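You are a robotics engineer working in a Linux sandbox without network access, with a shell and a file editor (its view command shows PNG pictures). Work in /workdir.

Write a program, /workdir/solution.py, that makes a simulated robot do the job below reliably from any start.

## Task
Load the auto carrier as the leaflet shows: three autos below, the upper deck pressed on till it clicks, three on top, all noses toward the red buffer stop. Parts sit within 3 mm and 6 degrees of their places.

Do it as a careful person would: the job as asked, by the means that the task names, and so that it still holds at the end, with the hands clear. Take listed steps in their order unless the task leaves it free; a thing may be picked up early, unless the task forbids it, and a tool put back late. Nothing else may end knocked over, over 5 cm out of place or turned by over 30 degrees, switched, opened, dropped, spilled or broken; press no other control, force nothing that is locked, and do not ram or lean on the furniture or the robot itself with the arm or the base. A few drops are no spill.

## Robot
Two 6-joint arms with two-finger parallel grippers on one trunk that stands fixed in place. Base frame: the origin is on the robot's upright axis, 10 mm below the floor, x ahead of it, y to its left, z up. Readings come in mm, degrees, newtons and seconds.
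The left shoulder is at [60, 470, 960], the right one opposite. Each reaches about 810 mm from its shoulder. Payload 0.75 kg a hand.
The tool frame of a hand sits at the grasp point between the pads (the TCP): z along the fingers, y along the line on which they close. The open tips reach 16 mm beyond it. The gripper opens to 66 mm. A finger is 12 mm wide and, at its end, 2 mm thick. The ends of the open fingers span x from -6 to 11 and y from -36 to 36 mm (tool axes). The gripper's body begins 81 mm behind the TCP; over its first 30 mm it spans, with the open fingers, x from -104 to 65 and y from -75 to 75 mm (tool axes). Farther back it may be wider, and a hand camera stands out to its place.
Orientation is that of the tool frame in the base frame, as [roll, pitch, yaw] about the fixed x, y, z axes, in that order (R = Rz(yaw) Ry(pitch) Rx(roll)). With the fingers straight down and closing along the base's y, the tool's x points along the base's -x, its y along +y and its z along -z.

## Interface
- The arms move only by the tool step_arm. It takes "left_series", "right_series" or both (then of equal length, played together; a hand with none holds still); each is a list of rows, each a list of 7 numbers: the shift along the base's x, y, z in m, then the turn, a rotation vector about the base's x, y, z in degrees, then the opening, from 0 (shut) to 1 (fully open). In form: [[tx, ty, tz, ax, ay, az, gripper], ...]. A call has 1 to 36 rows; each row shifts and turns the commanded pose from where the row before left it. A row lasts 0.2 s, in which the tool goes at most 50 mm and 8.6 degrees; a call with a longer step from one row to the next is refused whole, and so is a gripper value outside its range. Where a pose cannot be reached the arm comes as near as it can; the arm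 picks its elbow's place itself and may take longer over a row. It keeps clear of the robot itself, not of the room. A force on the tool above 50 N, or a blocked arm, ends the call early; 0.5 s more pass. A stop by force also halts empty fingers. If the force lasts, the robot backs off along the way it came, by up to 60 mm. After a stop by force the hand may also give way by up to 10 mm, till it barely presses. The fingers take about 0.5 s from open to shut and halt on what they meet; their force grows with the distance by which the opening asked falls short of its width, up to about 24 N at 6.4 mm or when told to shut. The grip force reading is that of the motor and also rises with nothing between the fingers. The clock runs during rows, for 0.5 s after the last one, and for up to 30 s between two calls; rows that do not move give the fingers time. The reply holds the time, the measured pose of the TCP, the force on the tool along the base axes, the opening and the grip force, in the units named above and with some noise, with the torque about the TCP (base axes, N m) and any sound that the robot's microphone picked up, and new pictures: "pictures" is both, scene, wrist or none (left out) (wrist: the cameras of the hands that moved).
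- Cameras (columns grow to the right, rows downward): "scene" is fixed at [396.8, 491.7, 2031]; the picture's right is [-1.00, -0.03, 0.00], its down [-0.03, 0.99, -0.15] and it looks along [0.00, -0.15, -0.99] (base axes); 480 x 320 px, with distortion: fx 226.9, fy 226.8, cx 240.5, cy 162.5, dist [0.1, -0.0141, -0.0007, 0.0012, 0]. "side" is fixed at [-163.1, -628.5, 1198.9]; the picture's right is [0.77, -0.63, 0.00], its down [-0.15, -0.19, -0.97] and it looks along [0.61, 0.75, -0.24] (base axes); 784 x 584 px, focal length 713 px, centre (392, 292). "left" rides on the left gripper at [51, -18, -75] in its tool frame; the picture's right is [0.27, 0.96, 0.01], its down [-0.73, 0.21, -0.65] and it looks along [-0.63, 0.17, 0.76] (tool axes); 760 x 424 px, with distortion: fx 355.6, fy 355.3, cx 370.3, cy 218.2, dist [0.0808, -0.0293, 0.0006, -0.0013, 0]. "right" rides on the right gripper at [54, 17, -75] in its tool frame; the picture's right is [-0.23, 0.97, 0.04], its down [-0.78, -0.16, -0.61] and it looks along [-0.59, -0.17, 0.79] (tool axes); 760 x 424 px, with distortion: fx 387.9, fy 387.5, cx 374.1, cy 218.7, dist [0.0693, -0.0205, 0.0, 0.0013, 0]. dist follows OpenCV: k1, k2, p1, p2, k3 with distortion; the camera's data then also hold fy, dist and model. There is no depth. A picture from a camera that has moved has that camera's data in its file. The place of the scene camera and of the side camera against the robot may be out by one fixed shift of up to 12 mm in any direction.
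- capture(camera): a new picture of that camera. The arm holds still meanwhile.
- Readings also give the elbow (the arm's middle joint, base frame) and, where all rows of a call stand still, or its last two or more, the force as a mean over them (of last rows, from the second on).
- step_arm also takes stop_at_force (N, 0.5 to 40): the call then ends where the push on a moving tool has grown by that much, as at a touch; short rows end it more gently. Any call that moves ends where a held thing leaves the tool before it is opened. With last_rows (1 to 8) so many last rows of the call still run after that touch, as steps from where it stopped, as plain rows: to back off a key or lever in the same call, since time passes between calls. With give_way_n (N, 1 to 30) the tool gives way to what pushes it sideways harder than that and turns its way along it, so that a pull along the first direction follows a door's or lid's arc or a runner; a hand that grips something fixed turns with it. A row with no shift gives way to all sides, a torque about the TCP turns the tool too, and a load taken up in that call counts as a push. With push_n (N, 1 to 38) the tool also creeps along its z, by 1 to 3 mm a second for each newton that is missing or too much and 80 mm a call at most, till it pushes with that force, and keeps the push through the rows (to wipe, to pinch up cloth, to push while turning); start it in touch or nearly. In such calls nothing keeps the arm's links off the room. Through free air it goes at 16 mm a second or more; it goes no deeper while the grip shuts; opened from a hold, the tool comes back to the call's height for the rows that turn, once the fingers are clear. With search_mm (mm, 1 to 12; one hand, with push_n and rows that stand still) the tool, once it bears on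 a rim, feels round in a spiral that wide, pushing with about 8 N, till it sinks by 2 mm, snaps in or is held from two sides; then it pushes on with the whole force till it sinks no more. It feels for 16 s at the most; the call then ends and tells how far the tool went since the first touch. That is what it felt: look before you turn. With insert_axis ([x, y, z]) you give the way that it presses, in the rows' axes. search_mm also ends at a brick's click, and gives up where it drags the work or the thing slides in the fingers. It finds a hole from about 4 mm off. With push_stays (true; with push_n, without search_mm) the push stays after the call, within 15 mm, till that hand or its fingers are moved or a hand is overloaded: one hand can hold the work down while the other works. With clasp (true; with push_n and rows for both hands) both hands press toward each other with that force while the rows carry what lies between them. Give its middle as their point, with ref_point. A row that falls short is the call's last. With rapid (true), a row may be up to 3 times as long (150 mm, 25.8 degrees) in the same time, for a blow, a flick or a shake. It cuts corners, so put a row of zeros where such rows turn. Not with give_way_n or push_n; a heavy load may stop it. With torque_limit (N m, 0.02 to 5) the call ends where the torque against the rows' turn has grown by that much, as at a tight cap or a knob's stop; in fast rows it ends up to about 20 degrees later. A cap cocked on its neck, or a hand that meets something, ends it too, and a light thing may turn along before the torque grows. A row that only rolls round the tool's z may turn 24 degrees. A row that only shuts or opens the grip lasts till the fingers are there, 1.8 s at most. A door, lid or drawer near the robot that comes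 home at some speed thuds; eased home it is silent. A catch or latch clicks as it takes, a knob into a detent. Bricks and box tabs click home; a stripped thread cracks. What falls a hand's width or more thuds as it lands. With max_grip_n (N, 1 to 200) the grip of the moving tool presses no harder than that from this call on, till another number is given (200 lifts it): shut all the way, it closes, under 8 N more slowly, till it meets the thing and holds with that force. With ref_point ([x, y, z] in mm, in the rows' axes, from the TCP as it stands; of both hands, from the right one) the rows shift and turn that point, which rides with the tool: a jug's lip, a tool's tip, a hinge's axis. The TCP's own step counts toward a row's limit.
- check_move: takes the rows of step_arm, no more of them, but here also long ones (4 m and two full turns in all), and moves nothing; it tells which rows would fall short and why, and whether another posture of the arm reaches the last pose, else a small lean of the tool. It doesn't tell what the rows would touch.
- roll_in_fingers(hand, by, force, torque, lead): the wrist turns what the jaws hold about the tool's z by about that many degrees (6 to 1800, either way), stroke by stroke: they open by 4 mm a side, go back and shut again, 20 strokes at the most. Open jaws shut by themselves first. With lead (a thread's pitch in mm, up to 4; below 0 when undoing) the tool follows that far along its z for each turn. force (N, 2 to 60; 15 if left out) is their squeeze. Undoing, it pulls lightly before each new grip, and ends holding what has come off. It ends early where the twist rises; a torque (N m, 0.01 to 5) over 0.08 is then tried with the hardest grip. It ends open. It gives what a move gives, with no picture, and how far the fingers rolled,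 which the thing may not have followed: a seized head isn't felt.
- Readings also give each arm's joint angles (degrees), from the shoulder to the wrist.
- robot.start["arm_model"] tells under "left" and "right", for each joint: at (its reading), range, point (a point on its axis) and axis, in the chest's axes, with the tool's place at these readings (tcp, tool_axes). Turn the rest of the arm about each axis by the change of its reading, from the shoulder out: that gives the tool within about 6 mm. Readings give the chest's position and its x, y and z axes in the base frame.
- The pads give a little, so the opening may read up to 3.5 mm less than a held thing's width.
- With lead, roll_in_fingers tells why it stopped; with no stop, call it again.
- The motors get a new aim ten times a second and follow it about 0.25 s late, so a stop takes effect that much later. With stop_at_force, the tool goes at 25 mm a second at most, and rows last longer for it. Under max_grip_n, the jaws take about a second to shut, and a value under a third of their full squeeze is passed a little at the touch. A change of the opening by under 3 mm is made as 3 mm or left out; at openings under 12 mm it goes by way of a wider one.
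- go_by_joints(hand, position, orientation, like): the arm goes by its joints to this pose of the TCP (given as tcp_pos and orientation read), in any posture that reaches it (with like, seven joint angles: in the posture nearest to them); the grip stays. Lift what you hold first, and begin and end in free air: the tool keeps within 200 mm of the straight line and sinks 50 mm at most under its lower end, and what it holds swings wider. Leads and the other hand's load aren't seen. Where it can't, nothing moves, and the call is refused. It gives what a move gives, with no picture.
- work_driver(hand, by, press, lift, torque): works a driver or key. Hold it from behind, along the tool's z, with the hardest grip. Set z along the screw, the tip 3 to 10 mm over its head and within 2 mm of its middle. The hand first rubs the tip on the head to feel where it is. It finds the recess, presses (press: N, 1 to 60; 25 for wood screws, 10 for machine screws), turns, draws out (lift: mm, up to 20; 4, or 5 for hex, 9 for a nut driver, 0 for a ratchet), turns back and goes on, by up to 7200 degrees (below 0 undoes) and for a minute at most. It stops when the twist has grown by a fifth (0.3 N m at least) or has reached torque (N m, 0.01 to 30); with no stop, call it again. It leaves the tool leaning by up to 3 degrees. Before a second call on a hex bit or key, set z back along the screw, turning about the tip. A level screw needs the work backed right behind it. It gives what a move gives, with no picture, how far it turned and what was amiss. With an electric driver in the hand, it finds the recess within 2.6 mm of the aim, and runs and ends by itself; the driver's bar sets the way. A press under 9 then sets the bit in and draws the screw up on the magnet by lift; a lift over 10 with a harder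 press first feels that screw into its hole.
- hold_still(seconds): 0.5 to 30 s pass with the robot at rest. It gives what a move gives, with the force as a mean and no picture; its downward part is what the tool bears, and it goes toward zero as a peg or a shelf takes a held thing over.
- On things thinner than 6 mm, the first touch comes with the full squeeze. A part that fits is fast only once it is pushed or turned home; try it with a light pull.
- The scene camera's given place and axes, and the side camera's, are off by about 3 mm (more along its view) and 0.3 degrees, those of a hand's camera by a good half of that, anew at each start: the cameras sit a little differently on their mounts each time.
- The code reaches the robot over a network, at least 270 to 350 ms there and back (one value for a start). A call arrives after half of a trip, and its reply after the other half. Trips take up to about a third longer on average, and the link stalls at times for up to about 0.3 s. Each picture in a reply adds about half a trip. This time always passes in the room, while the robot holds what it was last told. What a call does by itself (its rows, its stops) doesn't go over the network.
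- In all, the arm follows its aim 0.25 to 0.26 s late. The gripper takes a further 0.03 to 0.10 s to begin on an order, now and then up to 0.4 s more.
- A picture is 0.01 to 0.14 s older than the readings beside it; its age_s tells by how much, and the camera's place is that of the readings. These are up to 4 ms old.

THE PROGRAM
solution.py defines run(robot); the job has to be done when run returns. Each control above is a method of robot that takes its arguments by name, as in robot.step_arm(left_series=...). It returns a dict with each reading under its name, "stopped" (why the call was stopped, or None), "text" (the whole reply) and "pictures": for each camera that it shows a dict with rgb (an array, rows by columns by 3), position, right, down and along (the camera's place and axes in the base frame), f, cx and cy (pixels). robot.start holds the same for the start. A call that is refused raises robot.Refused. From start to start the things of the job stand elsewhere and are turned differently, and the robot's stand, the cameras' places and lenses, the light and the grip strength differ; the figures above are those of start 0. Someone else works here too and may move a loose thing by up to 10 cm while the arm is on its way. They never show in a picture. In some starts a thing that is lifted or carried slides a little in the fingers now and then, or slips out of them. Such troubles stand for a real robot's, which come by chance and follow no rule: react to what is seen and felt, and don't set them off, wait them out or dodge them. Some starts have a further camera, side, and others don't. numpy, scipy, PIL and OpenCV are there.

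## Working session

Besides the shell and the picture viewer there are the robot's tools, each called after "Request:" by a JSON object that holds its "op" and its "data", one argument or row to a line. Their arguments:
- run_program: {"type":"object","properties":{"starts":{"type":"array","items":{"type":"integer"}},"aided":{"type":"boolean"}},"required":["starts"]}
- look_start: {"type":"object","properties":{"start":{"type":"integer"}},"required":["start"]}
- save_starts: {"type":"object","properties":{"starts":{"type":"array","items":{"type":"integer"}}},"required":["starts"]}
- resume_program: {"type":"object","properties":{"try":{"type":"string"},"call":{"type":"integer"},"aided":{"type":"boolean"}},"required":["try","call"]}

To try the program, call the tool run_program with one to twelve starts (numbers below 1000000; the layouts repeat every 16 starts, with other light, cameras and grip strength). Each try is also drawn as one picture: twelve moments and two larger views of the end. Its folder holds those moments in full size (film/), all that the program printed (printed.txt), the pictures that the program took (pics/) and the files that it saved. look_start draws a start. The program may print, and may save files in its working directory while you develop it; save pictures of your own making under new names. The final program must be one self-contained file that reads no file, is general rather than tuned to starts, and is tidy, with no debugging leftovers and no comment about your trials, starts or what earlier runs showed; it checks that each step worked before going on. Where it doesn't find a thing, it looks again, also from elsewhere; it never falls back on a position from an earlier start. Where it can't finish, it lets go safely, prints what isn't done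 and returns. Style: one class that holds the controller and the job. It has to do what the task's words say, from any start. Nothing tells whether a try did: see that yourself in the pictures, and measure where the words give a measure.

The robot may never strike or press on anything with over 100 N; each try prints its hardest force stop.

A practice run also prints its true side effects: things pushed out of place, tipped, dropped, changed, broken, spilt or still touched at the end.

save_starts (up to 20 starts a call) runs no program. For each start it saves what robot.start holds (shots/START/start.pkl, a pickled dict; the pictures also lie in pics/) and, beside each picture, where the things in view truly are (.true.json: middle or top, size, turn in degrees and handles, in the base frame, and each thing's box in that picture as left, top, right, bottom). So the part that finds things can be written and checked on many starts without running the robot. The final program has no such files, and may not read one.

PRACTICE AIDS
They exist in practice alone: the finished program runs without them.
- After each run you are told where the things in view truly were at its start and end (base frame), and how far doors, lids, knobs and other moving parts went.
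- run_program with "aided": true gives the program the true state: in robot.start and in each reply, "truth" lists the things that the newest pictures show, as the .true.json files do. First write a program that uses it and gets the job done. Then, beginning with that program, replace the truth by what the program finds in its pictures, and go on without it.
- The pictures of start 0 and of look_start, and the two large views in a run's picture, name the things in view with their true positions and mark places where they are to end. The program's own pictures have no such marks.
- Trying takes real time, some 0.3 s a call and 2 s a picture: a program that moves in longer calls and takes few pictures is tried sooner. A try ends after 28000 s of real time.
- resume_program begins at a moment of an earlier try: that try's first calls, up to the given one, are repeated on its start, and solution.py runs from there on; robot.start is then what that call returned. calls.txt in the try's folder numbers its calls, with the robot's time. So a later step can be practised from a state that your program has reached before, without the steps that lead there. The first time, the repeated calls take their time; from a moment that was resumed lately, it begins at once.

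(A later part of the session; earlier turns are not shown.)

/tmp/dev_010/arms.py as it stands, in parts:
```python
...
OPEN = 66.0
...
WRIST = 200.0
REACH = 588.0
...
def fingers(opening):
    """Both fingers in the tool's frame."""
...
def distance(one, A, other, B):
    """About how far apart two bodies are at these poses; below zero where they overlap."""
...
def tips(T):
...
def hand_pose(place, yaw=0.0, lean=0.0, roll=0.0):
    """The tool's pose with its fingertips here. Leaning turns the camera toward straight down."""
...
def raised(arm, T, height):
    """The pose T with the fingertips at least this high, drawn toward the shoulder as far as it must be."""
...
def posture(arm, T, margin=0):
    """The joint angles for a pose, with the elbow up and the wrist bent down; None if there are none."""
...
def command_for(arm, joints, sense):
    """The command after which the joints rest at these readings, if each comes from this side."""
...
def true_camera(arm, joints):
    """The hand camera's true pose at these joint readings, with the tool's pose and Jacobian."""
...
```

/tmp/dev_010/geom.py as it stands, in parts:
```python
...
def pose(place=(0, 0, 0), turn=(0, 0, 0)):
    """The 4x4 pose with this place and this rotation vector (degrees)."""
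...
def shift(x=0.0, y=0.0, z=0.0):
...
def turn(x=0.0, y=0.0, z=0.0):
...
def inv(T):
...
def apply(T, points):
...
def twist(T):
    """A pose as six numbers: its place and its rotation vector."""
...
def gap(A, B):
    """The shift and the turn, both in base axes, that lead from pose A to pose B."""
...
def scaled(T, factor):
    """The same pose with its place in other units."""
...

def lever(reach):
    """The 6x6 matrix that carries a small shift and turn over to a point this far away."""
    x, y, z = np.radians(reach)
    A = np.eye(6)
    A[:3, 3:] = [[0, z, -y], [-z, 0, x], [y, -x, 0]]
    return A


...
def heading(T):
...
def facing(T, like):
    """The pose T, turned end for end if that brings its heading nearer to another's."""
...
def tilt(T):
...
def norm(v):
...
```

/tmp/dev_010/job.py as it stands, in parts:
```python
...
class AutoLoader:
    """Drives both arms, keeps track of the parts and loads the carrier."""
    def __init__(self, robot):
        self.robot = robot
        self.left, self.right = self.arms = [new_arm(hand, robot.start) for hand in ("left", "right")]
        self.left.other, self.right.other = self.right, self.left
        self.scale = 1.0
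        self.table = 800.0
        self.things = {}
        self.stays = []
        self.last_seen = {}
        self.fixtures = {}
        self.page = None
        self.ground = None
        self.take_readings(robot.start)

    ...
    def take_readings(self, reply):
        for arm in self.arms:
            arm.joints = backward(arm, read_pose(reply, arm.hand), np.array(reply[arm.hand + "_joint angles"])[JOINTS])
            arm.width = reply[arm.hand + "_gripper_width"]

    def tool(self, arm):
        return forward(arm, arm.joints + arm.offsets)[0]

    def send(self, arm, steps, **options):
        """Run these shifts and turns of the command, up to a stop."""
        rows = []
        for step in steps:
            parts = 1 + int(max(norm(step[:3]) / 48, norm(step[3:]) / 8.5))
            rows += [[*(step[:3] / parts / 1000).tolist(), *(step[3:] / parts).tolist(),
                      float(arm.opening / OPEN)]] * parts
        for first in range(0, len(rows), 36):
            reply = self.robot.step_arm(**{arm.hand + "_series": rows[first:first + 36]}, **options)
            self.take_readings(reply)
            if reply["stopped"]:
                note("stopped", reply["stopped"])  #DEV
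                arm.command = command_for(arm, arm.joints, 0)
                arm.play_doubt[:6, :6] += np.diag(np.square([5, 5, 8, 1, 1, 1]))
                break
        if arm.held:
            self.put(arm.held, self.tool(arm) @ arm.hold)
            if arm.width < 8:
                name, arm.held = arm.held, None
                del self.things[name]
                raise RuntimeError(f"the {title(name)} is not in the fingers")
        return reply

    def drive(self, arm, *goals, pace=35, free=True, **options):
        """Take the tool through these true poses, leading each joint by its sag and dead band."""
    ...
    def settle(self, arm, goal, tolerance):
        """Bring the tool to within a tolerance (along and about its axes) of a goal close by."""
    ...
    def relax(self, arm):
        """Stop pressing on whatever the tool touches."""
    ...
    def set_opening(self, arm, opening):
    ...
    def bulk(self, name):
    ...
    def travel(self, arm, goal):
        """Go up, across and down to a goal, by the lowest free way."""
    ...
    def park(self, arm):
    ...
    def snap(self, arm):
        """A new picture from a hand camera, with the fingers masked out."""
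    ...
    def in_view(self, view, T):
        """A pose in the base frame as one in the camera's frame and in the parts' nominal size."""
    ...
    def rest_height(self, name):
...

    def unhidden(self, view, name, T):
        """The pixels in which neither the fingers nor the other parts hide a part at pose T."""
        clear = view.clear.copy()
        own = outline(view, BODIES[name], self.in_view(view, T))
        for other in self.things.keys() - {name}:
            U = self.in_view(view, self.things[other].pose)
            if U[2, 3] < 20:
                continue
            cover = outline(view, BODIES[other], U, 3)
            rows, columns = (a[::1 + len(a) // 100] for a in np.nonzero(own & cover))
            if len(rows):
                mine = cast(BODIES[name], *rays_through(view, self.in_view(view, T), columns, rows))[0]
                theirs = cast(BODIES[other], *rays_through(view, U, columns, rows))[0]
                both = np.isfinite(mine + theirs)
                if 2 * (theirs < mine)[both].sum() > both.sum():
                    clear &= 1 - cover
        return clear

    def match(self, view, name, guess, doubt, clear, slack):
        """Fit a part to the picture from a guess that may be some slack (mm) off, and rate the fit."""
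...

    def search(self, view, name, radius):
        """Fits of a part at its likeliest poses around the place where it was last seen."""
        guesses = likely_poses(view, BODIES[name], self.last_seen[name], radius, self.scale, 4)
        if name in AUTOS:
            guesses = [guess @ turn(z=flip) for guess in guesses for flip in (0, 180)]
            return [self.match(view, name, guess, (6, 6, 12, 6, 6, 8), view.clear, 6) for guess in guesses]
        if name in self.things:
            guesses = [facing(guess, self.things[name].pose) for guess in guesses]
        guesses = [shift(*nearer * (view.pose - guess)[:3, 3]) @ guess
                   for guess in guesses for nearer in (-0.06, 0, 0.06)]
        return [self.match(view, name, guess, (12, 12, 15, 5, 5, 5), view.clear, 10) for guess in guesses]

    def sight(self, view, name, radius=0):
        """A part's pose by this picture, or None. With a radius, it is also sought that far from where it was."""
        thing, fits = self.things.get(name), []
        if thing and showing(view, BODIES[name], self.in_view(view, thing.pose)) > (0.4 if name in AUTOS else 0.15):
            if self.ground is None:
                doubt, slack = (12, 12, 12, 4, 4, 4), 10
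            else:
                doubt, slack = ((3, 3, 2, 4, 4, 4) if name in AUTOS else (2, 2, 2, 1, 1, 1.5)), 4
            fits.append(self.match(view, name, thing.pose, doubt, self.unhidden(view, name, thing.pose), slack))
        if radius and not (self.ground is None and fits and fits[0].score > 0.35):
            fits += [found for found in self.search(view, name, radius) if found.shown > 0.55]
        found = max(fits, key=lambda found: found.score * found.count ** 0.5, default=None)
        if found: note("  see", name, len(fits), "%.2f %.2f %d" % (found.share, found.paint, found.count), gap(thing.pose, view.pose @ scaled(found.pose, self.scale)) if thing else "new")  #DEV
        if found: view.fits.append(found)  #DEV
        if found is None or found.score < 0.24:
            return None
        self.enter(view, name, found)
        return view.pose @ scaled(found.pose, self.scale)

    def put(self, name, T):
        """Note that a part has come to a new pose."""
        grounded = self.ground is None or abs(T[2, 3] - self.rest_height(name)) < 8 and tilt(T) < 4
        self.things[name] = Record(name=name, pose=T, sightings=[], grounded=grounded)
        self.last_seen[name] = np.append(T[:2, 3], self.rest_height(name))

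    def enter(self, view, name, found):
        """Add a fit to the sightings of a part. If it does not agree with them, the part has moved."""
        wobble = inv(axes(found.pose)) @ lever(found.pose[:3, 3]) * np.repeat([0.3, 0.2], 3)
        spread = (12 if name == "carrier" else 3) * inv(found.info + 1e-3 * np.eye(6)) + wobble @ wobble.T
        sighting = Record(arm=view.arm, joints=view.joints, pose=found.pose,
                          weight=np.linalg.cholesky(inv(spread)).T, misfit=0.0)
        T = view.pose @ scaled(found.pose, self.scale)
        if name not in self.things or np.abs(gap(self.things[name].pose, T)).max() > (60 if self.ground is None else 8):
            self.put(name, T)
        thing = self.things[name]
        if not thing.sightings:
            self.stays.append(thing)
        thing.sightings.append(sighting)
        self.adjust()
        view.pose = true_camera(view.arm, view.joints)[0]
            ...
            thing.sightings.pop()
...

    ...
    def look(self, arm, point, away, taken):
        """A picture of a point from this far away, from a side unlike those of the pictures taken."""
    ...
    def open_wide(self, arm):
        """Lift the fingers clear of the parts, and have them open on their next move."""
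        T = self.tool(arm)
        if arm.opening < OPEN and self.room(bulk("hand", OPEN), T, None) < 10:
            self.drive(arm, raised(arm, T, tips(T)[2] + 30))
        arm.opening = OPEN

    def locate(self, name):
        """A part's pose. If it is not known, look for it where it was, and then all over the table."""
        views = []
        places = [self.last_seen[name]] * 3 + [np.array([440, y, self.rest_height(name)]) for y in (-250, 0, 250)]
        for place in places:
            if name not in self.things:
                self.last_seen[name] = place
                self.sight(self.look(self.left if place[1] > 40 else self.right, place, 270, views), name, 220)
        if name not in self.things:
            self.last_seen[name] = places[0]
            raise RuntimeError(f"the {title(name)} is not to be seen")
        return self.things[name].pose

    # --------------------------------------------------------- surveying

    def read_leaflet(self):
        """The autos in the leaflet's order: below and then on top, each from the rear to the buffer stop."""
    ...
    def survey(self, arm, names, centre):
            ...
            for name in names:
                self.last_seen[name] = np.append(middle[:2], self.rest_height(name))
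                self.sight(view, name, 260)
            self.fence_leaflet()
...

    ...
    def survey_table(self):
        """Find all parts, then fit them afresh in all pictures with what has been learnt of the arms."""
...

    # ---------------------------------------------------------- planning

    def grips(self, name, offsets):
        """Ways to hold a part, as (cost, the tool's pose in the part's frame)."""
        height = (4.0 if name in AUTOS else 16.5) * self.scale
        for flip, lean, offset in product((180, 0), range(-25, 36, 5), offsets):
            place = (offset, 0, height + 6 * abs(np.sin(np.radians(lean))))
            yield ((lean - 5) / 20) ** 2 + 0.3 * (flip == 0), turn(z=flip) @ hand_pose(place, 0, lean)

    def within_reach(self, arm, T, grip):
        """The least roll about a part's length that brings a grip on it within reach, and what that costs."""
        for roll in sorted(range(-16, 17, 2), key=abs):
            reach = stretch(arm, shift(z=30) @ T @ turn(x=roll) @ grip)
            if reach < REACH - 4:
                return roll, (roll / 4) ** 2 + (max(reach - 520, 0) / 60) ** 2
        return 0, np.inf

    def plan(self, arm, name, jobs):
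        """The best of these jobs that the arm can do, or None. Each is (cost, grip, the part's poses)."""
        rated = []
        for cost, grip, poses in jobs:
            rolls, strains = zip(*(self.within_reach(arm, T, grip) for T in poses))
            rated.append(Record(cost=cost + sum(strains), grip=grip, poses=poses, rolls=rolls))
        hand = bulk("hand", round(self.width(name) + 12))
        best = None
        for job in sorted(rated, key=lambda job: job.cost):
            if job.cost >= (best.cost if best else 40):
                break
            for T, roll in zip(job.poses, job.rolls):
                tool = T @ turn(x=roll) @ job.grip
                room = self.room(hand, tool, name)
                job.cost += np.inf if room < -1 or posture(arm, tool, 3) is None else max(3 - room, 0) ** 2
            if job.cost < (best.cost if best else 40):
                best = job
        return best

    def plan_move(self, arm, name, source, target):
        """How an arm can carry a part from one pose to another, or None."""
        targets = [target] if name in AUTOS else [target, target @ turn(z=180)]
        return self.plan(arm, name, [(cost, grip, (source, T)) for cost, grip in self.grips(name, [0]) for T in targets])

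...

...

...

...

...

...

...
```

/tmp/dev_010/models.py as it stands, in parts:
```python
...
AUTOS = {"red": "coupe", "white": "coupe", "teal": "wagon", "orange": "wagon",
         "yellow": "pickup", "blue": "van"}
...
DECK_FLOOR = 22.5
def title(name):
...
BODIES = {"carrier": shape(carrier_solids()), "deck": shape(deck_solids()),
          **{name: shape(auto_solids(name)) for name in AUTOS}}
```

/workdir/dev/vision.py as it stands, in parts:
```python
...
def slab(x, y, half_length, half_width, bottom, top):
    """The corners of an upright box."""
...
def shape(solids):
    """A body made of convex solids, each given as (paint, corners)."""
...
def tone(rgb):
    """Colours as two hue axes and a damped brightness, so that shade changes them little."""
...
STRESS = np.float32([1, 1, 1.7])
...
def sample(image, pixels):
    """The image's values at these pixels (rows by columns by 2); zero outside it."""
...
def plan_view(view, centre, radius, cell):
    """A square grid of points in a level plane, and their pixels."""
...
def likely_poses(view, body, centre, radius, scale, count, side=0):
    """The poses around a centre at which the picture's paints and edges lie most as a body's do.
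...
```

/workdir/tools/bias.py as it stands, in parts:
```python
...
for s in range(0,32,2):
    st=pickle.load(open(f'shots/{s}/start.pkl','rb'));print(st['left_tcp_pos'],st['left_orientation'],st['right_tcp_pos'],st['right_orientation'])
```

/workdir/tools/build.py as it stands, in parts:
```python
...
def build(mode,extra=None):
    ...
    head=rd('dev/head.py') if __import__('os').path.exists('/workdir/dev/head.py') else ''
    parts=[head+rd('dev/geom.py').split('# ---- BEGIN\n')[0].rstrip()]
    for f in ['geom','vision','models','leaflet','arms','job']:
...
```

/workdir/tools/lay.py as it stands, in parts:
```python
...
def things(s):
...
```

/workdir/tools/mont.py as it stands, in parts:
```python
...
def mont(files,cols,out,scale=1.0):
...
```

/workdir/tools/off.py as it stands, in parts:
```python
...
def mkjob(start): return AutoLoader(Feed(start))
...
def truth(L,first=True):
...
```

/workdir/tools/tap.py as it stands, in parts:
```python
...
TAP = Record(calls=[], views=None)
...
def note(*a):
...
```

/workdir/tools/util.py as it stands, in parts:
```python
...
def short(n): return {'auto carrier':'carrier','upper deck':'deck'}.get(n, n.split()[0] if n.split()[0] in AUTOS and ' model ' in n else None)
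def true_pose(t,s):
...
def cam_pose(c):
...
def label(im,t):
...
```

```bash
cd /workdir && python3 - <<'E'
p='dev/geom.py';s=open(p).read()
s=s.replace('''def lever(reach):''','''def slid(T, eye, height):
    """The pose T, shifted along the line of sight from an eye to this height."""
    ray = eye - T[:3, 3]
    return shift(*ray * (height - T[2, 3]) / ray[2]) @ T


def lever(reach):''')
open(p,'w').write(s)

p='dev/job.py';s=open(p).read()
s=s[:s.index('    # ---------------------------------------------------------- planning')]
def rep(a,b,n=1):
    global s
    assert s.count(a)>=1,a
    s=s.replace(a,b)
rep('''        self.fixtures = {}
''','''        self.loaded = {}
        self.clicked = False
        self.fixtures = {}
''')
rep('''            arm.width = reply[arm.hand + "_gripper_width"]
''','''            arm.width = reply[arm.hand + "_gripper_width"]
        for line in reply["text"].splitlines():  #DEV
            if not line.startswith(("left", "right", "chest", "time_s", "stopped")): note("text", line[:200])  #DEV
''')
rep('''                del self.things[name]
                raise RuntimeError(f"the {title(name)} is not in the fingers")''','''                self.last_seen[name][2, 3] = self.rest_height(name) + 35
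                del self.things[name]
                raise RuntimeError(f"the {title(name)} has slipped out of the fingers")''')
rep('''        for other in self.things.keys() - {name}:
            U = self.in_view(view, self.things[other].pose)
            if U[2, 3] < 20:
                continue
''','''        poses = {other: thing.pose for other, thing in self.things.items() if other != name}
        for other, U in (poses | self.riders(name, T)).items():
            U = self.in_view(view, U)
            if U[2, 3] < 20:
                continue
''')
rep('''    def unhidden(self''','''    def riders(self, name, T):
        """The poses of the parts that are loaded on one at pose T."""
        return {rider: T @ seat for rider, (base, seat) in self.loaded.items() if base == name}

    def unhidden(self''')
a=s.index('    def search(self');b=s.index('    def sight(self')
s=s[:a]+'''    def search(self, view, name, radius):
        """Fits of a part at its likeliest poses around the place where it was last seen."""
        last, eye = self.last_seen[name], view.pose[:3, 3]
        guesses = likely_poses(view, BODIES[name], last[:3, 3], radius, self.scale, 4)
        if abs(last[2, 3] - self.rest_height(name)) > 10:
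            guesses += likely_poses(view, BODIES[name], np.append(last[:2, 3], self.rest_height(name)), radius, self.scale, 4)
        if name in AUTOS:
            guesses = [guess @ turn(z=flip) for guess in guesses for flip in (0, 180)]
            return [self.match(view, name, guess, (6, 6, 12, 6, 6, 8), view.clear, 6) for guess in guesses]
        guesses = [shift(*nearer * (eye - guess[:3, 3])) @ facing(guess, last)
                   for guess in guesses for nearer in (-0.06, 0, 0.06)]
        return [self.match(view, name, guess, (12, 12, 15, 5, 5, 5), self.unhidden(view, name, guess), 10)
                for guess in guesses]

'''+s[b:]
rep('''        self.last_seen[name] = np.append(T[:2, 3], self.rest_height(name))
''','''        self.last_seen[name] = T.copy()
        for rider, U in self.riders(name, T).items():
            self.put(rider, U)
''')
rep('''sighting = Record(arm=view.arm, joints=view.joints, pose=found.pose,''','''sighting = Record(arm=view.arm, joints=view.joints, eye=view.pose[:3, 3], pose=found.pose,''')
rep('''        T = self.tool(arm)
        if arm.opening < OPEN and self.room''','''        T = self.tool(arm)
        if arm.held:
            return
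        if arm.opening < OPEN and self.room''')
a=s.index('    def locate(self');b=s.index('    # --------------------------------------------------------- surveying')
s=s[:a]+'''    def locate(self, name):
        """A part's pose. If it is not known, look for it where it was, and then all over the table."""
        views, last = [], self.last_seen[name]
        for x, y in [last[:2, 3]] * 3 + [(440, -250), (440, 0), (440, 250)]:
            if name not in self.things:
                self.last_seen[name] = shift(x, y, last[2, 3]) @ scaled(last, 0)
                arm = self.left if y > 40 or self.left.held else self.right
                self.sight(self.look(arm, self.last_seen[name][:3, 3], 270, views), name, 220)
        if name not in self.things:
            self.last_seen[name] = last
            raise RuntimeError(f"the {title(name)} is not to be seen")
        return self.things[name].pose

'''+s[b:]
rep('''                self.last_seen[name] = np.append(middle[:2], self.rest_height(name))
''','''                self.last_seen.setdefault(name, np.eye(4))[:3, 3] = (*middle[:2], self.rest_height(name))
''')
s+='''    # ---------------------------------------------------------- planning

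    def width(self, name):
        return np.ptp(self.bulk(name).spots[:, 1])

    def grips(self, arm, name):
        """The ways in which an arm can hold a part, as (cost, the tool's pose in the part's frame)."""
        if arm.held:
            return [(0, inv(arm.hold))]
        height, pitch = (5, 8) if name in AUTOS else (11, 18)
        return [(((lean - 10) / 20) ** 2 + 0.3 * (flip == 0) + step ** 2,
                 turn(z=flip) @ hand_pose((step * pitch, 0, height * self.scale + abs(lean) / 10), 0, lean))
                for flip, lean, step in product((180, 0), range(-25, 36, 5), range(-2, 3))]

    def within_reach(self, arm, T, grip):
        """The least roll about a part's length that brings a grip on it within reach, and what that costs."""
        rolls = np.arange(-16, 17, 2)
        x, _, z = apply(grip, (0, 0, -WRIST))
        wrists = apply(T, np.c_[0 * rolls + x, -z * np.sin(np.radians(rolls)), z * np.cos(np.radians(rolls))])
        reach = norm(wrists + (0, 0, 30) - arm.points[1])
        costs = np.where(reach < REACH - 4, (rolls / 4) ** 2 + (np.maximum(reach - 520, 0) / 45) ** 2, np.inf)
        return rolls[costs.argmin()], costs.min()

    def plan(self, arm, name, grips, source, targets, limit=60):
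        """The best way for an arm to carry a part from its source to one of these targets, or None."""
        jobs = []
        for (cost, grip), target in product(grips, targets):
            rolls, strains = zip(*(self.within_reach(arm, T, grip) for T in (source, target)))
            jobs += [Record(cost=cost + sum(strains) + narrow, grip=grip, poses=(source, target), rolls=rolls,
                            opening=round(self.width(name)) + margin) for margin, narrow in ((13, 0), (7, 2))]
        best = None
        for job in sorted(jobs, key=lambda job: job.cost):
            for T, roll in zip(job.poses, job.rolls):
                if job.cost < limit:
                    hand, tool = bulk("hand", job.opening), T @ turn(x=roll) @ job.grip
                    room = self.room(hand, tool, name)
                    blocked = posture(arm, tool, 3) is None or (
                        arm.other.held and distance(hand, tool, bulk("hand", OPEN), self.tool(arm.other)) < 25)
                    job.cost += np.inf if blocked else max(3 - room, 0) ** 2
            if job.cost < limit:
                best, limit = job, job.cost
        return best

    def plan_loading(self, name, source, target, limit=60):
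        targets = [target] if name in AUTOS else [target, target @ turn(z=180)]
        return self.plan(self.left, name, self.grips(self.left, name), source, targets, limit)

    def free_spots(self, arm, name):
        """Poses between the arms at which there is room for an auto, as (cost, pose): even and central first."""
        middle = np.array([400, -10, self.table + 3])
        view = self.look(arm, middle, 330, [])
        for other in self.things.keys() & AUTOS.keys() - self.loaded.keys() - {arm.held}:
            self.sight(view, other, 130 * (other == name))
        grid, pixels = plan_view(view, middle, 200, 2)
        tones = cv2.GaussianBlur(tone(sample(view.smooth, pixels)) * STRESS, (0, 0), 1.5)
        rough = norm(cv2.morphologyEx(tones, cv2.MORPH_GRADIENT, np.ones((3, 3))))
        rough[sample(view.clear, pixels) == 0] = 0.3
        rough[(grid[..., :2] @ self.ground[:, :2].T + self.ground[:, 2]).max(-1) > 20] = 9
        self.rough = rough  #DEV
        spots = []
        for yaw in range(0, 180, 30):
            footprint = np.zeros((41, 41), np.uint8)
            cv2.fillConvexPoly(footprint, np.int32(cv2.boxPoints(((20, 20), (34, 22), yaw)).round()), 1)
            costs = 25 * cv2.dilate(rough, footprint)[::6, ::6] + (norm(grid[::6, ::6] - middle) / 150) ** 2
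            spots += [(cost, place, yaw) for cost, place in zip(costs.flat, grid[::6, ::6].reshape(-1, 3))]
        given = []
        for cost, place, yaw in sorted(spots, key=lambda spot: spot[0]):
            spot = pose(place, (0, 0, yaw))
            if all(norm(gap(spot, T)) > 28 for T in given) and self.room(self.bulk(name), spot, name) > 16:
                given.append(spot)
                yield cost, spot
                yield cost, spot @ turn(z=180)

    def plan_relay(self, arm, name, target):
        """How an arm can put an auto on a spot from which the left one can load it, or None."""
        best, limit = None, 80
        for count, (cost, spot) in enumerate(self.free_spots(arm, name)):
            if cost > min(limit, 30) or count > (30 if best else 150):
                break
            second = self.plan(self.left, name, self.grips(arm.other, name), spot, [target], 6)
            if second:
                cost += 2 * second.cost
                first = self.plan(arm, name, self.grips(arm, name), self.things[name].pose, [spot], limit - cost)
                if first:
                    best, limit = first, cost + first.cost
                    note("  relay", count, spot[:2, 3], heading(spot), cost, second.cost, first.cost)  #DEV
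        return best

    def plan_handover(self):
        """How the right arm can take the deck by one end and hold it out to the left one, or None."""
        source = self.things["deck"].pose
        ahead = inv(source) @ facing(source, turn(z=-90))
        grips = [(abs(lean - 25) / 5, ahead @ hand_pose((60 * self.scale, 0, 11 * self.scale + lean / 10), 0, lean))
                 for lean in (20, 25, 30, 35)]
        for height in (45, 60, 80):
            spots = [pose((x, y, self.table + height), (0, 0, -90)) @ ahead for x in (400, 440) for y in (0, 30)]
            spots = [spot for spot in spots if self.room(self.bulk("deck"), spot, "deck") > 18]
            job = self.plan(self.right, "deck", self.grips(self.right, "deck") if self.right.held else grips, source, spots)
            if job:
                return job
        return None

    # ---------------------------------------------------------- handling

    def pick(self, arm, name, job):
        """Take hold of a part as planned, looking at it again on the way down."""
        note("pick", arm.hand, name, job.cost, np.array(job.rolls), tips(job.grip), tilt(job.grip), job.opening)  #DEV

        def above(T, height):
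            pivot = shift(*tips(job.grip))
            lift = abs(np.radians(job.rolls[0])) * self.width(name) / 3
            return shift(z=height) @ T @ shift(z=lift) @ pivot @ turn(x=job.rolls[0]) @ inv(pivot) @ job.grip

        def look_again(T, radius, slack):
            if self.sight(self.snap(arm), name, radius) is None:
                del self.things[name]
            elif np.abs(gap(T, self.things[name].pose)).max() < slack:
                return self.things[name].pose
            raise RuntimeError(f"the {title(name)} is not where it was")

        self.park(arm.other)
        self.open_wide(arm)
        self.travel(arm, above(job.poses[0], 45))
        T = look_again(job.poses[0], 150, 20)
        arm.opening = job.opening
        self.drive(arm, above(T, 22), pace=12)
        T = look_again(T, 70, 8)
        self.drive(arm, above(T, 6), pace=12)
        self.settle(arm, above(T, 0), (2, 1.2, 1.3, 1.5, 2, 1.5))
        arm.hold = inv(self.tool(arm)) @ T
        self.set_opening(arm, 0)
        note("gripped", arm.width, self.width(name), tips(inv(arm.hold)))  #DEV
        if not -6 < arm.width - self.width(name) < 1:
            self.set_opening(arm, min(max(arm.width + 8, job.opening), OPEN))
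            raise RuntimeError(f"the fingers missed the {title(name)}")
        arm.held = name
        arm.hold = shift(y=-apply(arm.hold, tips(job.grip))[1]) @ arm.hold
        self.loaded.pop(name, None)
        if arm.other.held:
            self.let_go(arm.other)
            self.park(arm.other)

    def check_hold(self, view):
        """Measure how the part sits in the fingers."""
        arm = view.arm
        T = true_camera(arm, view.joints)[1] @ arm.hold
        fits = [self.match(view, arm.held, T, (3, 0.6, 2, 1.5, 5, 1), view.clear, 3)]
        if fits[0].score < 0.35:
            fits += [self.match(view, arm.held, T @ pose((x, 0, z), (0, pitch, 0)), (5, 0.6, 3, 1.5, 8, 1), view.clear, 5)
                     for x, z, pitch in product((-8, 0, 8), (0, -3), (-12, 0, 12))]
        found = max(fits, key=lambda found: found.score * found.count ** 0.5)
        view.fits.append(found)  #DEV
        change = inv(T) @ view.pose @ scaled(found.pose, self.scale)
        note("  hold", len(fits), "%.2f %.2f %d" % (found.share, found.paint, found.count), twist(change))  #DEV
        if found.score > 0.2:
            arm.hold = arm.hold @ change
            self.put(arm.held, T @ change)

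    def let_go(self, arm):
        """Release the held part where it rests, and rise clear of it."""
        self.relax(arm)
        name, arm.held = arm.held, None
        self.set_opening(arm, self.width(name) + 13)
        self.drive(arm, raised(arm, self.tool(arm), tips(self.tool(arm))[2] + 32), pace=10)

    def set_down(self, arm, spot, roll=0):
        """Put the held part on the table or the board, feeling for the ground."""
        name = arm.held

        def above(height):
            return shift(z=self.table + height - spot[2, 3]) @ spot @ turn(x=roll) @ inv(arm.hold)

        self.travel(arm, above(32))
        self.check_hold(self.snap(arm))
        self.drive(arm, above(13), pace=12)
        for height in (3, -3):
            self.drive(arm, above(height), pace=4, free=False)
            if gap(above(height), self.tool(arm))[2] > 2.2:
                break
        self.let_go(arm)
        self.inspect(arm, name)

    def hold_out(self, arm, spot, roll):
        """Bring the held part to a pose in the air."""
        self.travel(arm, spot @ turn(x=roll) @ inv(arm.hold))
        self.check_hold(self.snap(arm))
        self.drive(arm, spot @ turn(x=roll) @ inv(arm.hold), pace=12)

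    def inspect(self, arm, name, base=None):
        """Look at a part that has just been released, and at what it stands on."""
        arm.opening = OPEN
        self.drive(arm, raised(arm, self.tool(arm), tips(self.tool(arm))[2] + 21))
        view = self.snap(arm)
        if self.sight(view, name, 130) is None:
            del self.things[name]
            raise RuntimeError(f"the {title(name)} is not where it was put")
        if base:
            self.sight(view, base)

    def place(self, arm, base, seat, roll):
        """Lower the held part into its seat, given in the frame of its base, and release it."""
        name = arm.held

        def above(B, height):
            return shift(z=height + abs(np.radians(roll)) * self.width(name) / 2) @ B @ seat @ turn(x=roll) @ inv(arm.hold)

        def look_again():
            view = self.snap(arm)
            self.check_hold(view)
            B = self.sight(view, base)
            if B is None:
                del self.things[base]
                raise RuntimeError(f"the {base} is not where it was")
            return B

        def miss(B):
            ends = np.array([(side * (17 if name in AUTOS else 108) * self.scale, 0, 0) for side in (1, -1)])
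            off = apply(inv(B @ seat) @ self.tool(arm) @ arm.hold, ends) - ends
            note("  miss", off.ravel())  #DEV
            return np.abs(off[:, :2]).max(0)

        self.travel(arm, above(self.things[base].pose, 30))
        B = look_again()
        self.drive(arm, above(B, 12), pace=12)
        for attempt in range(6):
            self.settle(arm, above(B, 7), (1, 0.6, 1.5, 1, 1, 0.6))
            B = look_again()
            if np.any(miss(B) > np.multiply((1.5, 0.9), 1 + attempt / 5)) and attempt < 5:
                continue
            self.drive(arm, above(B, 0), pace=4, free=False)
            if np.all(miss(B) < (2.2, 1.6)):
                break
        if name == "deck": miss(look_again())  #DEV
        self.let_go(arm)
        self.inspect(arm, name, base)

    # ------------------------------------------------------------- steps

    def seated(self, name, base, seat):
        """Whether a part was seen in its seat. One picture tells depth poorly, so height counts for little."""
        thing, target = self.things[name], self.things[base].pose @ seat
        if name == "deck":
            target = facing(target, thing.pose)
        if not thing.sightings or abs(thing.pose[2, 3] - target[2, 3]) > 7:
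            return False
        off = twist(inv(target) @ slid(thing.pose, thing.sightings[-1].eye, target[2, 3]))
        if norm(off[:3]) < 30: note("seated?", name, off, thing.pose[2, 3] - target[2, 3])  #DEV
        return np.all(np.abs(off) < ((2.2, 1.7, 9, 5, 3.5, 3.5) if name in AUTOS else (2, 1.5, 9, 4, 1.5, 0.7)))

    def advance(self, name, base, seat):
        """Take a part one stage nearer to its seat, from wherever it is."""
        left, right = self.arms
        source, target = self.things[name].pose, self.things[base].pose @ seat
        direct = self.plan_loading(name, source, target)
        if right.held and name in AUTOS:
            direct = None
        helper = left if left.held or source[1, 3] > 60 and not right.held else right
        detour = None
        if not direct or direct.cost > 4 and helper is right and not right.held:
            if name in AUTOS:
                detour = self.plan_relay(helper, name, target)
            elif not left.held:
                helper, detour = right, self.plan_handover()
        arm, job = (helper, detour) if detour else (left, direct)
        if not job:
            raise RuntimeError(f"there is no way to take the {title(name)}")
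        if not arm.held:
            self.pick(arm, name, job)
        if not detour:
            self.place(arm, base, seat @ inv(target) @ job.poses[1], job.rolls[1])
        elif name in AUTOS:
            self.set_down(arm, job.poses[1], job.rolls[1])
        else:
            self.hold_out(arm, job.poses[1], job.rolls[1])

    def load(self, name, base, seat):
        """Bring a part into its seat, starting afresh from wherever it is after a setback."""
        for _ in range(14):
            try:
                self.locate(base)
                self.locate(name)
                if self.seated(name, base, seat):
                    self.loaded[name] = base, seat
                    return
                self.advance(name, base, seat)
            except RuntimeError as setback:
                note("SETBACK", setback)  #DEV
        raise RuntimeError(f"the {title(name)} could not be loaded")
'''
open(p,'w').write(s)
E
cat > exp/deck1.py <<'E'
def main(robot):
    j = AutoLoader(robot); TAP.job = j
    order = j.read_leaflet()
    j.survey_table()
    note('final', j.scale, j.table)
    def tr():
        for t in TAP.calls[-1].get('truth') or []:
            if t['name'] in ('auto carrier', 'upper deck'): note('TRUE', t)
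    def side():
        C = j.things['carrier'].pose
        best = None
        for yaw in (90, -90):
            T = C @ turn(z=yaw) @ hand_pose((-75, 0, 55), 0, -12)
            q = posture(j.left, T, 2)
            if q is not None and j.room(bulk('hand', OPEN), T, None) > 10:
                j.open_wide(j.left); j.travel(j.left, T); v = j.snap(j.left); tr()
                j.sight(v, 'deck'); j.sight(v, 'carrier'); j.seated('deck', 'carrier', np.eye(4))
    for k in range(3):
        try: j.locate('carrier'); j.locate('deck'); j.advance('deck', 'carrier', np.eye(4))
        except RuntimeError as e: note('SETBACK', e); continue
        if not j.right.held: break
    j.seated('deck', 'carrier', np.eye(4)); tr()
    side()
    a = j.left; D = j.things['deck'].pose
    job = j.plan(a, 'deck', [((l / 8) ** 2, hand_pose((0, 0, DECK_FLOOR * j.scale), y, l)) for y in range(0, 360, 30) for l in (-10, -5, 0, 5, 10)], D, [D])
    P = D @ turn(x=job.rolls[0]) @ job.grip
    a.opening = 0
    j.travel(a, shift(z=30) @ P); j.settle(a, shift(z=6) @ P, (2, 2, 2, 3, 3, 3))
    for f in (8, 16, 24, 32, 38):
        r = j.send(a, [np.zeros(6)] * 10, push_n=f)
        note('push', f, gap(P, j.tool(a)), r.get('left_mean force'))
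        if 'click' in r['text']: break
    a.command = command_for(a, a.joints, 0)
    j.drive(a, shift(z=40) @ P); j.drive(a, shift(z=50) @ P)
    j.put('deck', D)
    side()
E
cat > tools/p1.py <<'E'
# offline planning check with true layouts
from off import *
for s in range(16):
    st=pickle.load(open(f'shots/{s}/start.pkl','rb'));j=mkjob(st)
    d={short(n):t for n,t in things(s).items() if short(n)}
    j.scale=d['carrier']['size'][0]/300
    j.table=true_pose(d['carrier'],j.scale)[2,3]-33*j.scale
    for n,t in d.items(): j.put(n,true_pose(t,j.scale))
    clutter = [(x, -y, z) for x in (-200, 200) for y, z in ((60, 0), (60, 65), (88, 125), (300, 125), (300, 0))]
    j.fixtures["clutter"] = shape([("white", clutter)]), facing(j.things["deck"].pose, turn(z=90))
    C=j.things['carrier'].pose;f=lambda p:p and '%.1f %s off %d lean %d'%(p.cost,np.array(p.rolls),tips(p.grip)[0],180.1-tilt(p.grip))
    t=time.time();a=j.plan_loading('deck',j.things['deck'].pose,C);b=j.plan_handover();c=None
    if b:
        r=j.right;r.held='deck';r.hold=inv(b.grip);H=b.poses[1]@turn(x=b.rolls[1]);r.joints=posture(r,H@b.grip);j.put('deck',H)
        c=j.plan_loading('deck',H,C)
    print(s,f(a),'|',f(b),b and b.poses[1][:3,3].round(),'|',f(c),'%.1fs'%(time.time()-t))
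E
export OMP_NUM_THREADS=1 OPENBLAS_NUM_THREADS=1; python3 tools/p1.py
```

```text
0 None | 4.1 [2 0] off 64 lean 20 [440.  -0. 856.] | 2.6 [0 0] off -18 lean 35 0.2s
1 3.5 [-2  0] off 18 lean 20 | 2.2 [-2  0] off -56 lean 20 [400.   0. 850.] | 4.9 [0 0] off 36 lean 25 0.4s
2 None | 3.1 [-2  0] off -61 lean 20 [400.   0. 846.] | 2.9 [0 0] off 18 lean 35 0.2s
3 None | None None | None 0.0s
4 6.6 [-6  0] off 18 lean 30 | 15.9 [0 0] off -55 lean 20 [400.  -0. 837.] | 5.0 [0 0] off 36 lean 25 0.4s
5 None | 15.7 [-4  0] off -59 lean 35 [400.   0. 850.] | 1.3 [0 0] off 0 lean 30 0.2s
6 16.7 [-12   0] off 36 lean 35 | 2.9 [-4  0] off -56 lean 25 [400.   0. 845.] | 2.3 [0 0] off 18 lean 30 0.1s
7 None | 15.6 [0 0] off -60 lean 20 [400.  -0. 839.] | 2.9 [0 0] off 18 lean 35 0.2s
8 None | 13.0 [0 0] off 64 lean 20 [400.   0. 865.] | 2.6 [0 0] off -18 lean 35 0.2s
9 None | 4.1 [-6  0] off -58 lean 25 [400.  -0. 836.] | 2.3 [0 0] off 18 lean 30 0.1s
10 None | 14.2 [0 0] off -59 lean 20 [400.   0. 862.] | 7.1 [0 0] off 36 lean 25 0.5s
11 7.1 [-6  0] off 18 lean 35 | 13.1 [0 0] off -64 lean 20 [400.   0. 855.] | 2.9 [0 0] off 18 lean 35 0.2s
12 None | 14.4 [0 0] off -58 lean 20 [400.   0. 860.] | 5.4 [0 0] off 36 lean 25 0.4s
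13 None | 14.3 [0 0] off 62 lean 20 [400.  -0. 848.] | 2.6 [0 0] off -18 lean 35 0.2s
14 20.6 [16  0] off -18 lean 35 | 14.6 [0 0] off 57 lean 20 [400.   0. 851.] | 4.6 [0 0] off -36 lean 25 0.3s
15 None | 14.0 [0 0] off 59 lean 20 [400.   0. 853.] | 4.7 [0 0] off -36 lean 25 0.2s
```

```bash
cd /workdir && python3 - <<'E'
import sys; sys.path.insert(0,'tools')
from off import *
for s in (0,3,4,8,13,20,27):
    th=things(s);d=th['upper deck'];D=facing(shift(*d['centre'][:2],d['foot_top_z'][0]-6)@turn(z=d['yaw']),turn(z=90))
    o=[]
    for n,t in th.items():
        c=apply(inv(D),t['centre'])
        if norm(c[:2])<220 and not short(n): o.append('%s c%s s%s y%d top%d'%(n[:14],c[:2].round().astype(int),np.int32(t['size']),(t['yaw']-heading(D)+90)%180-90,t['foot_top_z'][1]-D[2,3]))
    print(s,'; '.join(o))
E
```

```text
0 board of autos c[95 48] s[260 188   6] y-10 top6; model auto tra c[ -39 -131] s[216  37  53] y-3 top128
3 board of autos c[-21  71] s[292 184   6] y-5 top6Traceback (most recent call last):
  File "<stdin>", line 8, in <module>
KeyError: 'size'
```

```bash
cd /workdir && python3 - <<'E'
import sys; sys.path.insert(0,'tools')
from off import *
for s in range(16):
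    th=things(s);d=th['upper deck'];D=facing(shift(*d['centre'][:2],d['foot_top_z'][0]-6)@turn(z=d['yaw']),turn(z=90))
    o=[]
    for n,t in th.items():
        if 'size' not in t or 'board' in n: continue
        c=apply(inv(D),t['centre'])
        if norm(c[:2])<220 and not short(n): o.append('%s c%s s%s y%d top%d'%(n[:14],c[:2].round().astype(int),np.int32(t['size']),(t['yaw']-heading(D)+90)%180-90,t['foot_top_z'][1]-D[2,3]))
    print(s,'; '.join(o))
mont([cv2.imread(f'shots/{s}/pics/'+[f for f in os.listdir(f'shots/{s}/pics') if f.endswith('scene.png')][0])[40:220,120:300] for s in (0,3,4,5,7,10,13,14)],4,'view/a.png',2)
E
```

```text
0 model auto tra c[ -39 -131] s[216  37  53] y-3 top128
1 model auto tra c[-171  -99] s[200  34  49] y-17 top118; painting stand c[-171  -99] s[228  83 113] y-17 top114
2 
3 
4 steel tweezers c[  37 -113] s[151  11   2] y-57 top3
5 
6 model auto tra c[-146 -121] s[202  35  50] y-19 top119
7 model auto tra c[-136 -114] s[218  38  53] y-47 top128
8 model auto tra c[-100 -110] s[207  36  51] y-9 top122; painting stand c[-100 -110] s[237  86 117] y-9 top117
9 model auto tra c[-121 -124] s[218  38  54] y-12 top128
10 
11 model auto tra c[-141 -151] s[205  35  50] y8 top121; painting stand c[-141 -151] s[235  85 116] y8 top117
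12 steel tweezers c[ -21 -135] s[148  11   2] y75 top2
13 model auto tra c[-165 -139] s[220  38  54] y8 top129
14 model auto tra c[-102 -174] s[189  33  46] y20 top111; painting stand c[-102 -174] s[215  78 107] y20 top107; steel tweezers c[  38 -116] s[155  12   2] y-82 top3
15 model auto tra c[ -55 -140] s[212  36  52] y0 top124; painting stand c[ -55 -140] s[242  88 120] y0 top119; steel tweezers c[  82 -119] s[158  12   3] y-75 top2; rod tube stopp c[ 155 -143] s[ 9  9 15] y-72 top13
```

View /workdir/view/a.png

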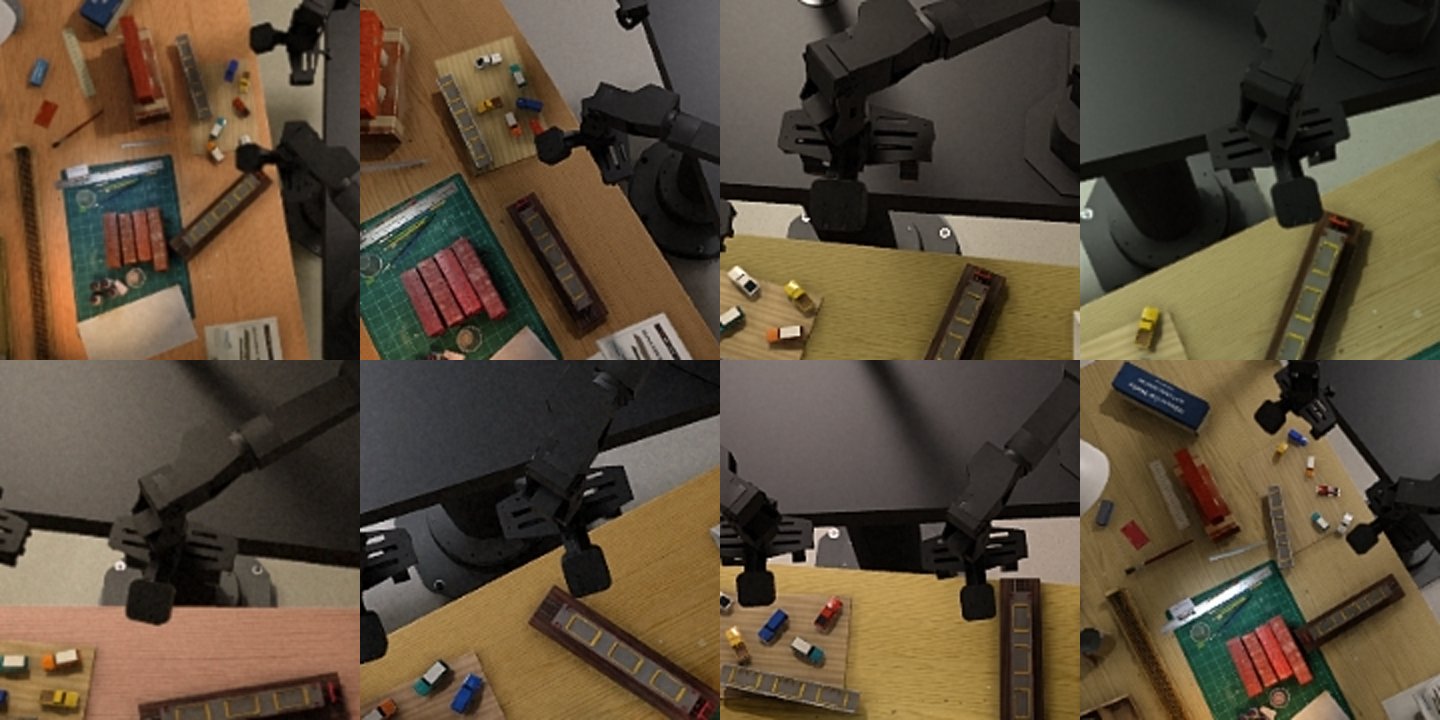

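```bash
cd /workdir && export OMP_NUM_THREADS=1 OPENBLAS_NUM_THREADS=1; python3 - <<'E'
import sys; sys.path.insert(0,'tools')
from off import *
ims=[]
for s in range(12):
    L=load(f'runs/008_start{s}');tr=truth(L);t=tr.get('model auto transporter');d=tr['deck']
    D=facing(shift(*d['centre'][:2],d['foot_top_z'][0]-6)@turn(z=d['yaw']),turn(z=90))
    tall=[(n[:12],*np.int32(u['centre'][:2]).tolist(),int(u['foot_top_z'][1]-D[2,3])) for n,u in tr.items() if 'foot_top_z' in u and u['foot_top_z'][1]-D[2,3]>55 and norm(u['centre'][:2])<900 and 'transporter' not in n and 'painting' not in n]
    print(s,t and (apply(inv(D),t['centre']).round(),round((t['yaw']-heading(D)+90)%180-90)),tall if s in(0,1,3,4) else '')
    if not t: continue
    best=None
    for r in L:
        if 'right' in r['pictures']:
            p=r['pictures']['right'];c=apply(inv(cam_pose(p)),t['centre']);e=norm(c[:2]/c[2]*(1,1.5))
            if c[2]>0 and (best is None or e<best[0]): best=e,p['rgb'][...,::-1]
    ims.append(label(best[1],s))
mont(ims[:9],3,'view/a.png',.65)
E
```

```text
0 (array([ -39., -131.,  101.]), -3) [('auto carrier', 363, 715, 262)]
1 (array([-171.,  -99.,   93.]), -17) [('auto carrier', 528, 707, 254), ('kit box lid', 574, -489, 60), ('kit box', 574, -489, 58)]
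2 (array([-152., -174.,   96.]), -12) 
3 (array([-154., -130.,  101.]), -25) [('auto carrier', 383, 675, 262)]
4 (array([-154., -168.,   93.]), 17) [('auto carrier', 418, 652, 246)]
5 (array([-120., -176.,   98.]), 17) 
6 (array([-146., -121.,   94.]), -19) 
7 (array([-136., -114.,  101.]), -47) 
8 (array([-100., -110.,   96.]), -9) 
9 (array([-121., -124.,  101.]), -12) 
10 (array([-117., -145.,   90.]), -40) 
11 (array([-141., -151.,   96.]), 8) 
```

View /workdir/view/a.png

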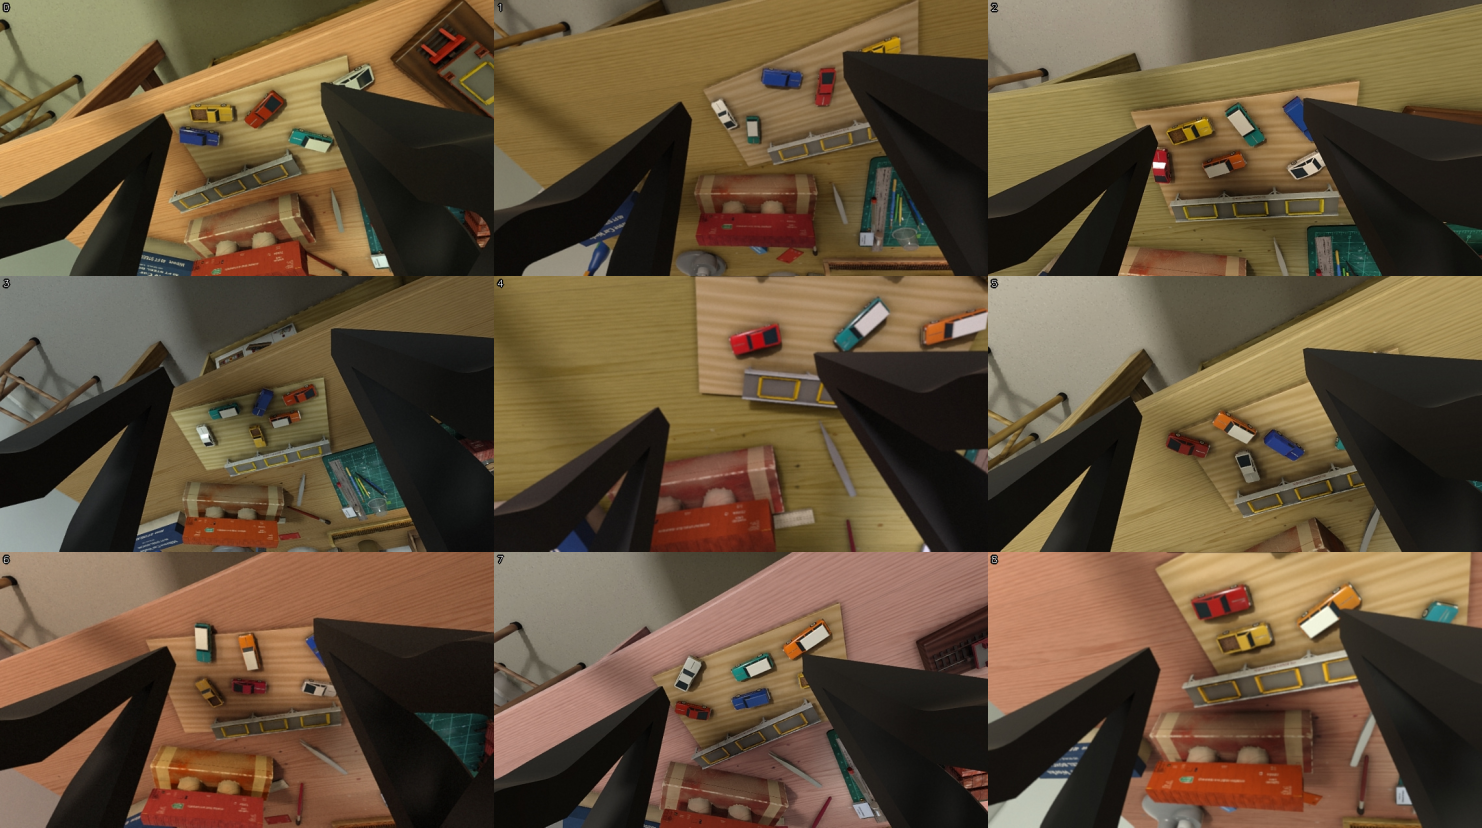

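```bash
cd /workdir && export OMP_NUM_THREADS=1 OPENBLAS_NUM_THREADS=1; cat > tools/stand.py <<'E'
from off import *
f='tools/stands.pkl'
if not os.path.exists(f):
    R={}
    for s in range(16):
        th=things(s);th.update(things(s+16) if 'model auto transporter' not in th else {})
        t=th.get('model auto transporter')
        if not t and s<12:
            t=truth(pickle.load(open(f'runs/008_start{s}/log.pkl','rb'))).get('model auto transporter')
        if t: R[s]=(*t['centre'][:2],t['yaw'])
    pickle.dump(R,open(f,'wb'))
STANDS=pickle.load(open(f,'rb'))
STAND=shape([('red',slab(0,0,110,19,70,129)),('red',slab(0,0,124,45,0,55))])
def layout(s):
    st=pickle.load(open(f'shots/{s}/start.pkl','rb'));j=mkjob(st)
    d={short(n):t for n,t in things(s).items() if short(n)}
    j.scale=d['carrier']['size'][0]/300
    j.table=true_pose(d['carrier'],j.scale)[2,3]-33*j.scale
    for n,t in d.items(): j.put(n,true_pose(t,j.scale))
    j.stand=s%16 in STANDS and (STAND,pose((*STANDS[s%16][:2],j.table),(0,0,STANDS[s%16][2])))
    return j
E
python3 - <<'E'
import sys; sys.path.insert(0,'tools')
from stand import *
J_=[layout(s) for s in range(16)]
for flip,lean,off,roll in [(0,25,60,0),(0,25,60,8),(0,15,65,0),(0,15,65,8),(0,5,75,0),(0,5,75,8),(180,-10,70,0),(180,-20,60,0),(180,-20,60,8),(180,-30,60,8),(0,35,60,16)]:
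    o=[]
    for j in J_:
        D=facing(j.things['deck'].pose,turn(z=-90));T=D@turn(x=roll)@hand_pose((off,0,13),flip,lean)
        o.append('%3d%s'%(distance(bulk('hand',47),T,*j.stand) if j.stand else 99,' ' if posture(j.right,shift(z=30)@T,3) is not None else '*'))
    print('%3d %3d %d %2d'%(flip,lean,off,roll),*o)
E
```

```text
  0  25 60  0  15    6   51   24*  25   34*  16* -29    5   14*  -1   24   26   16   35   20 
  0  25 60  8  22   21   49   28*  33   44   23  -18   16   25   11   29   30   26   45   29 
  0  15 65  0  21   13   49   26*  28   36*  21* -16    9   21*   7   26   28   22   37   23 
  0  15 65  8  31   24   50   37*  40   44   32   -6   19   30   19   39   39   32   50   34 
  0   5 75  0  24   17*  43   32*  30   40*  26*  -1   12   23*  10   32   34   23   39   29 
  0   5 75  8  33   27   57   42*  40   45*  35*   5   20   33   24   39   43   31   50   40 
180 -10 70  0  22   15   46   27*  30   38*  24*   8   10   23*  21   29   29   23   38   27 
180 -20 60  0  18   10   51   24*  27   35*  19*   0    7   17*  12   23   25   18   35   21 
180 -20 60  8  26   24   47   31*  37   44   26   11   18   28   20   34   33   29   46   32 
180 -30 60  8  19   16   49   25*  33   41   19   -4   13   21   11   28   27   22   42   26 
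  0  35 60 16  27   14   48   21   39*  49   19  -14   16   24   15   35   34   29   50*  29*
```

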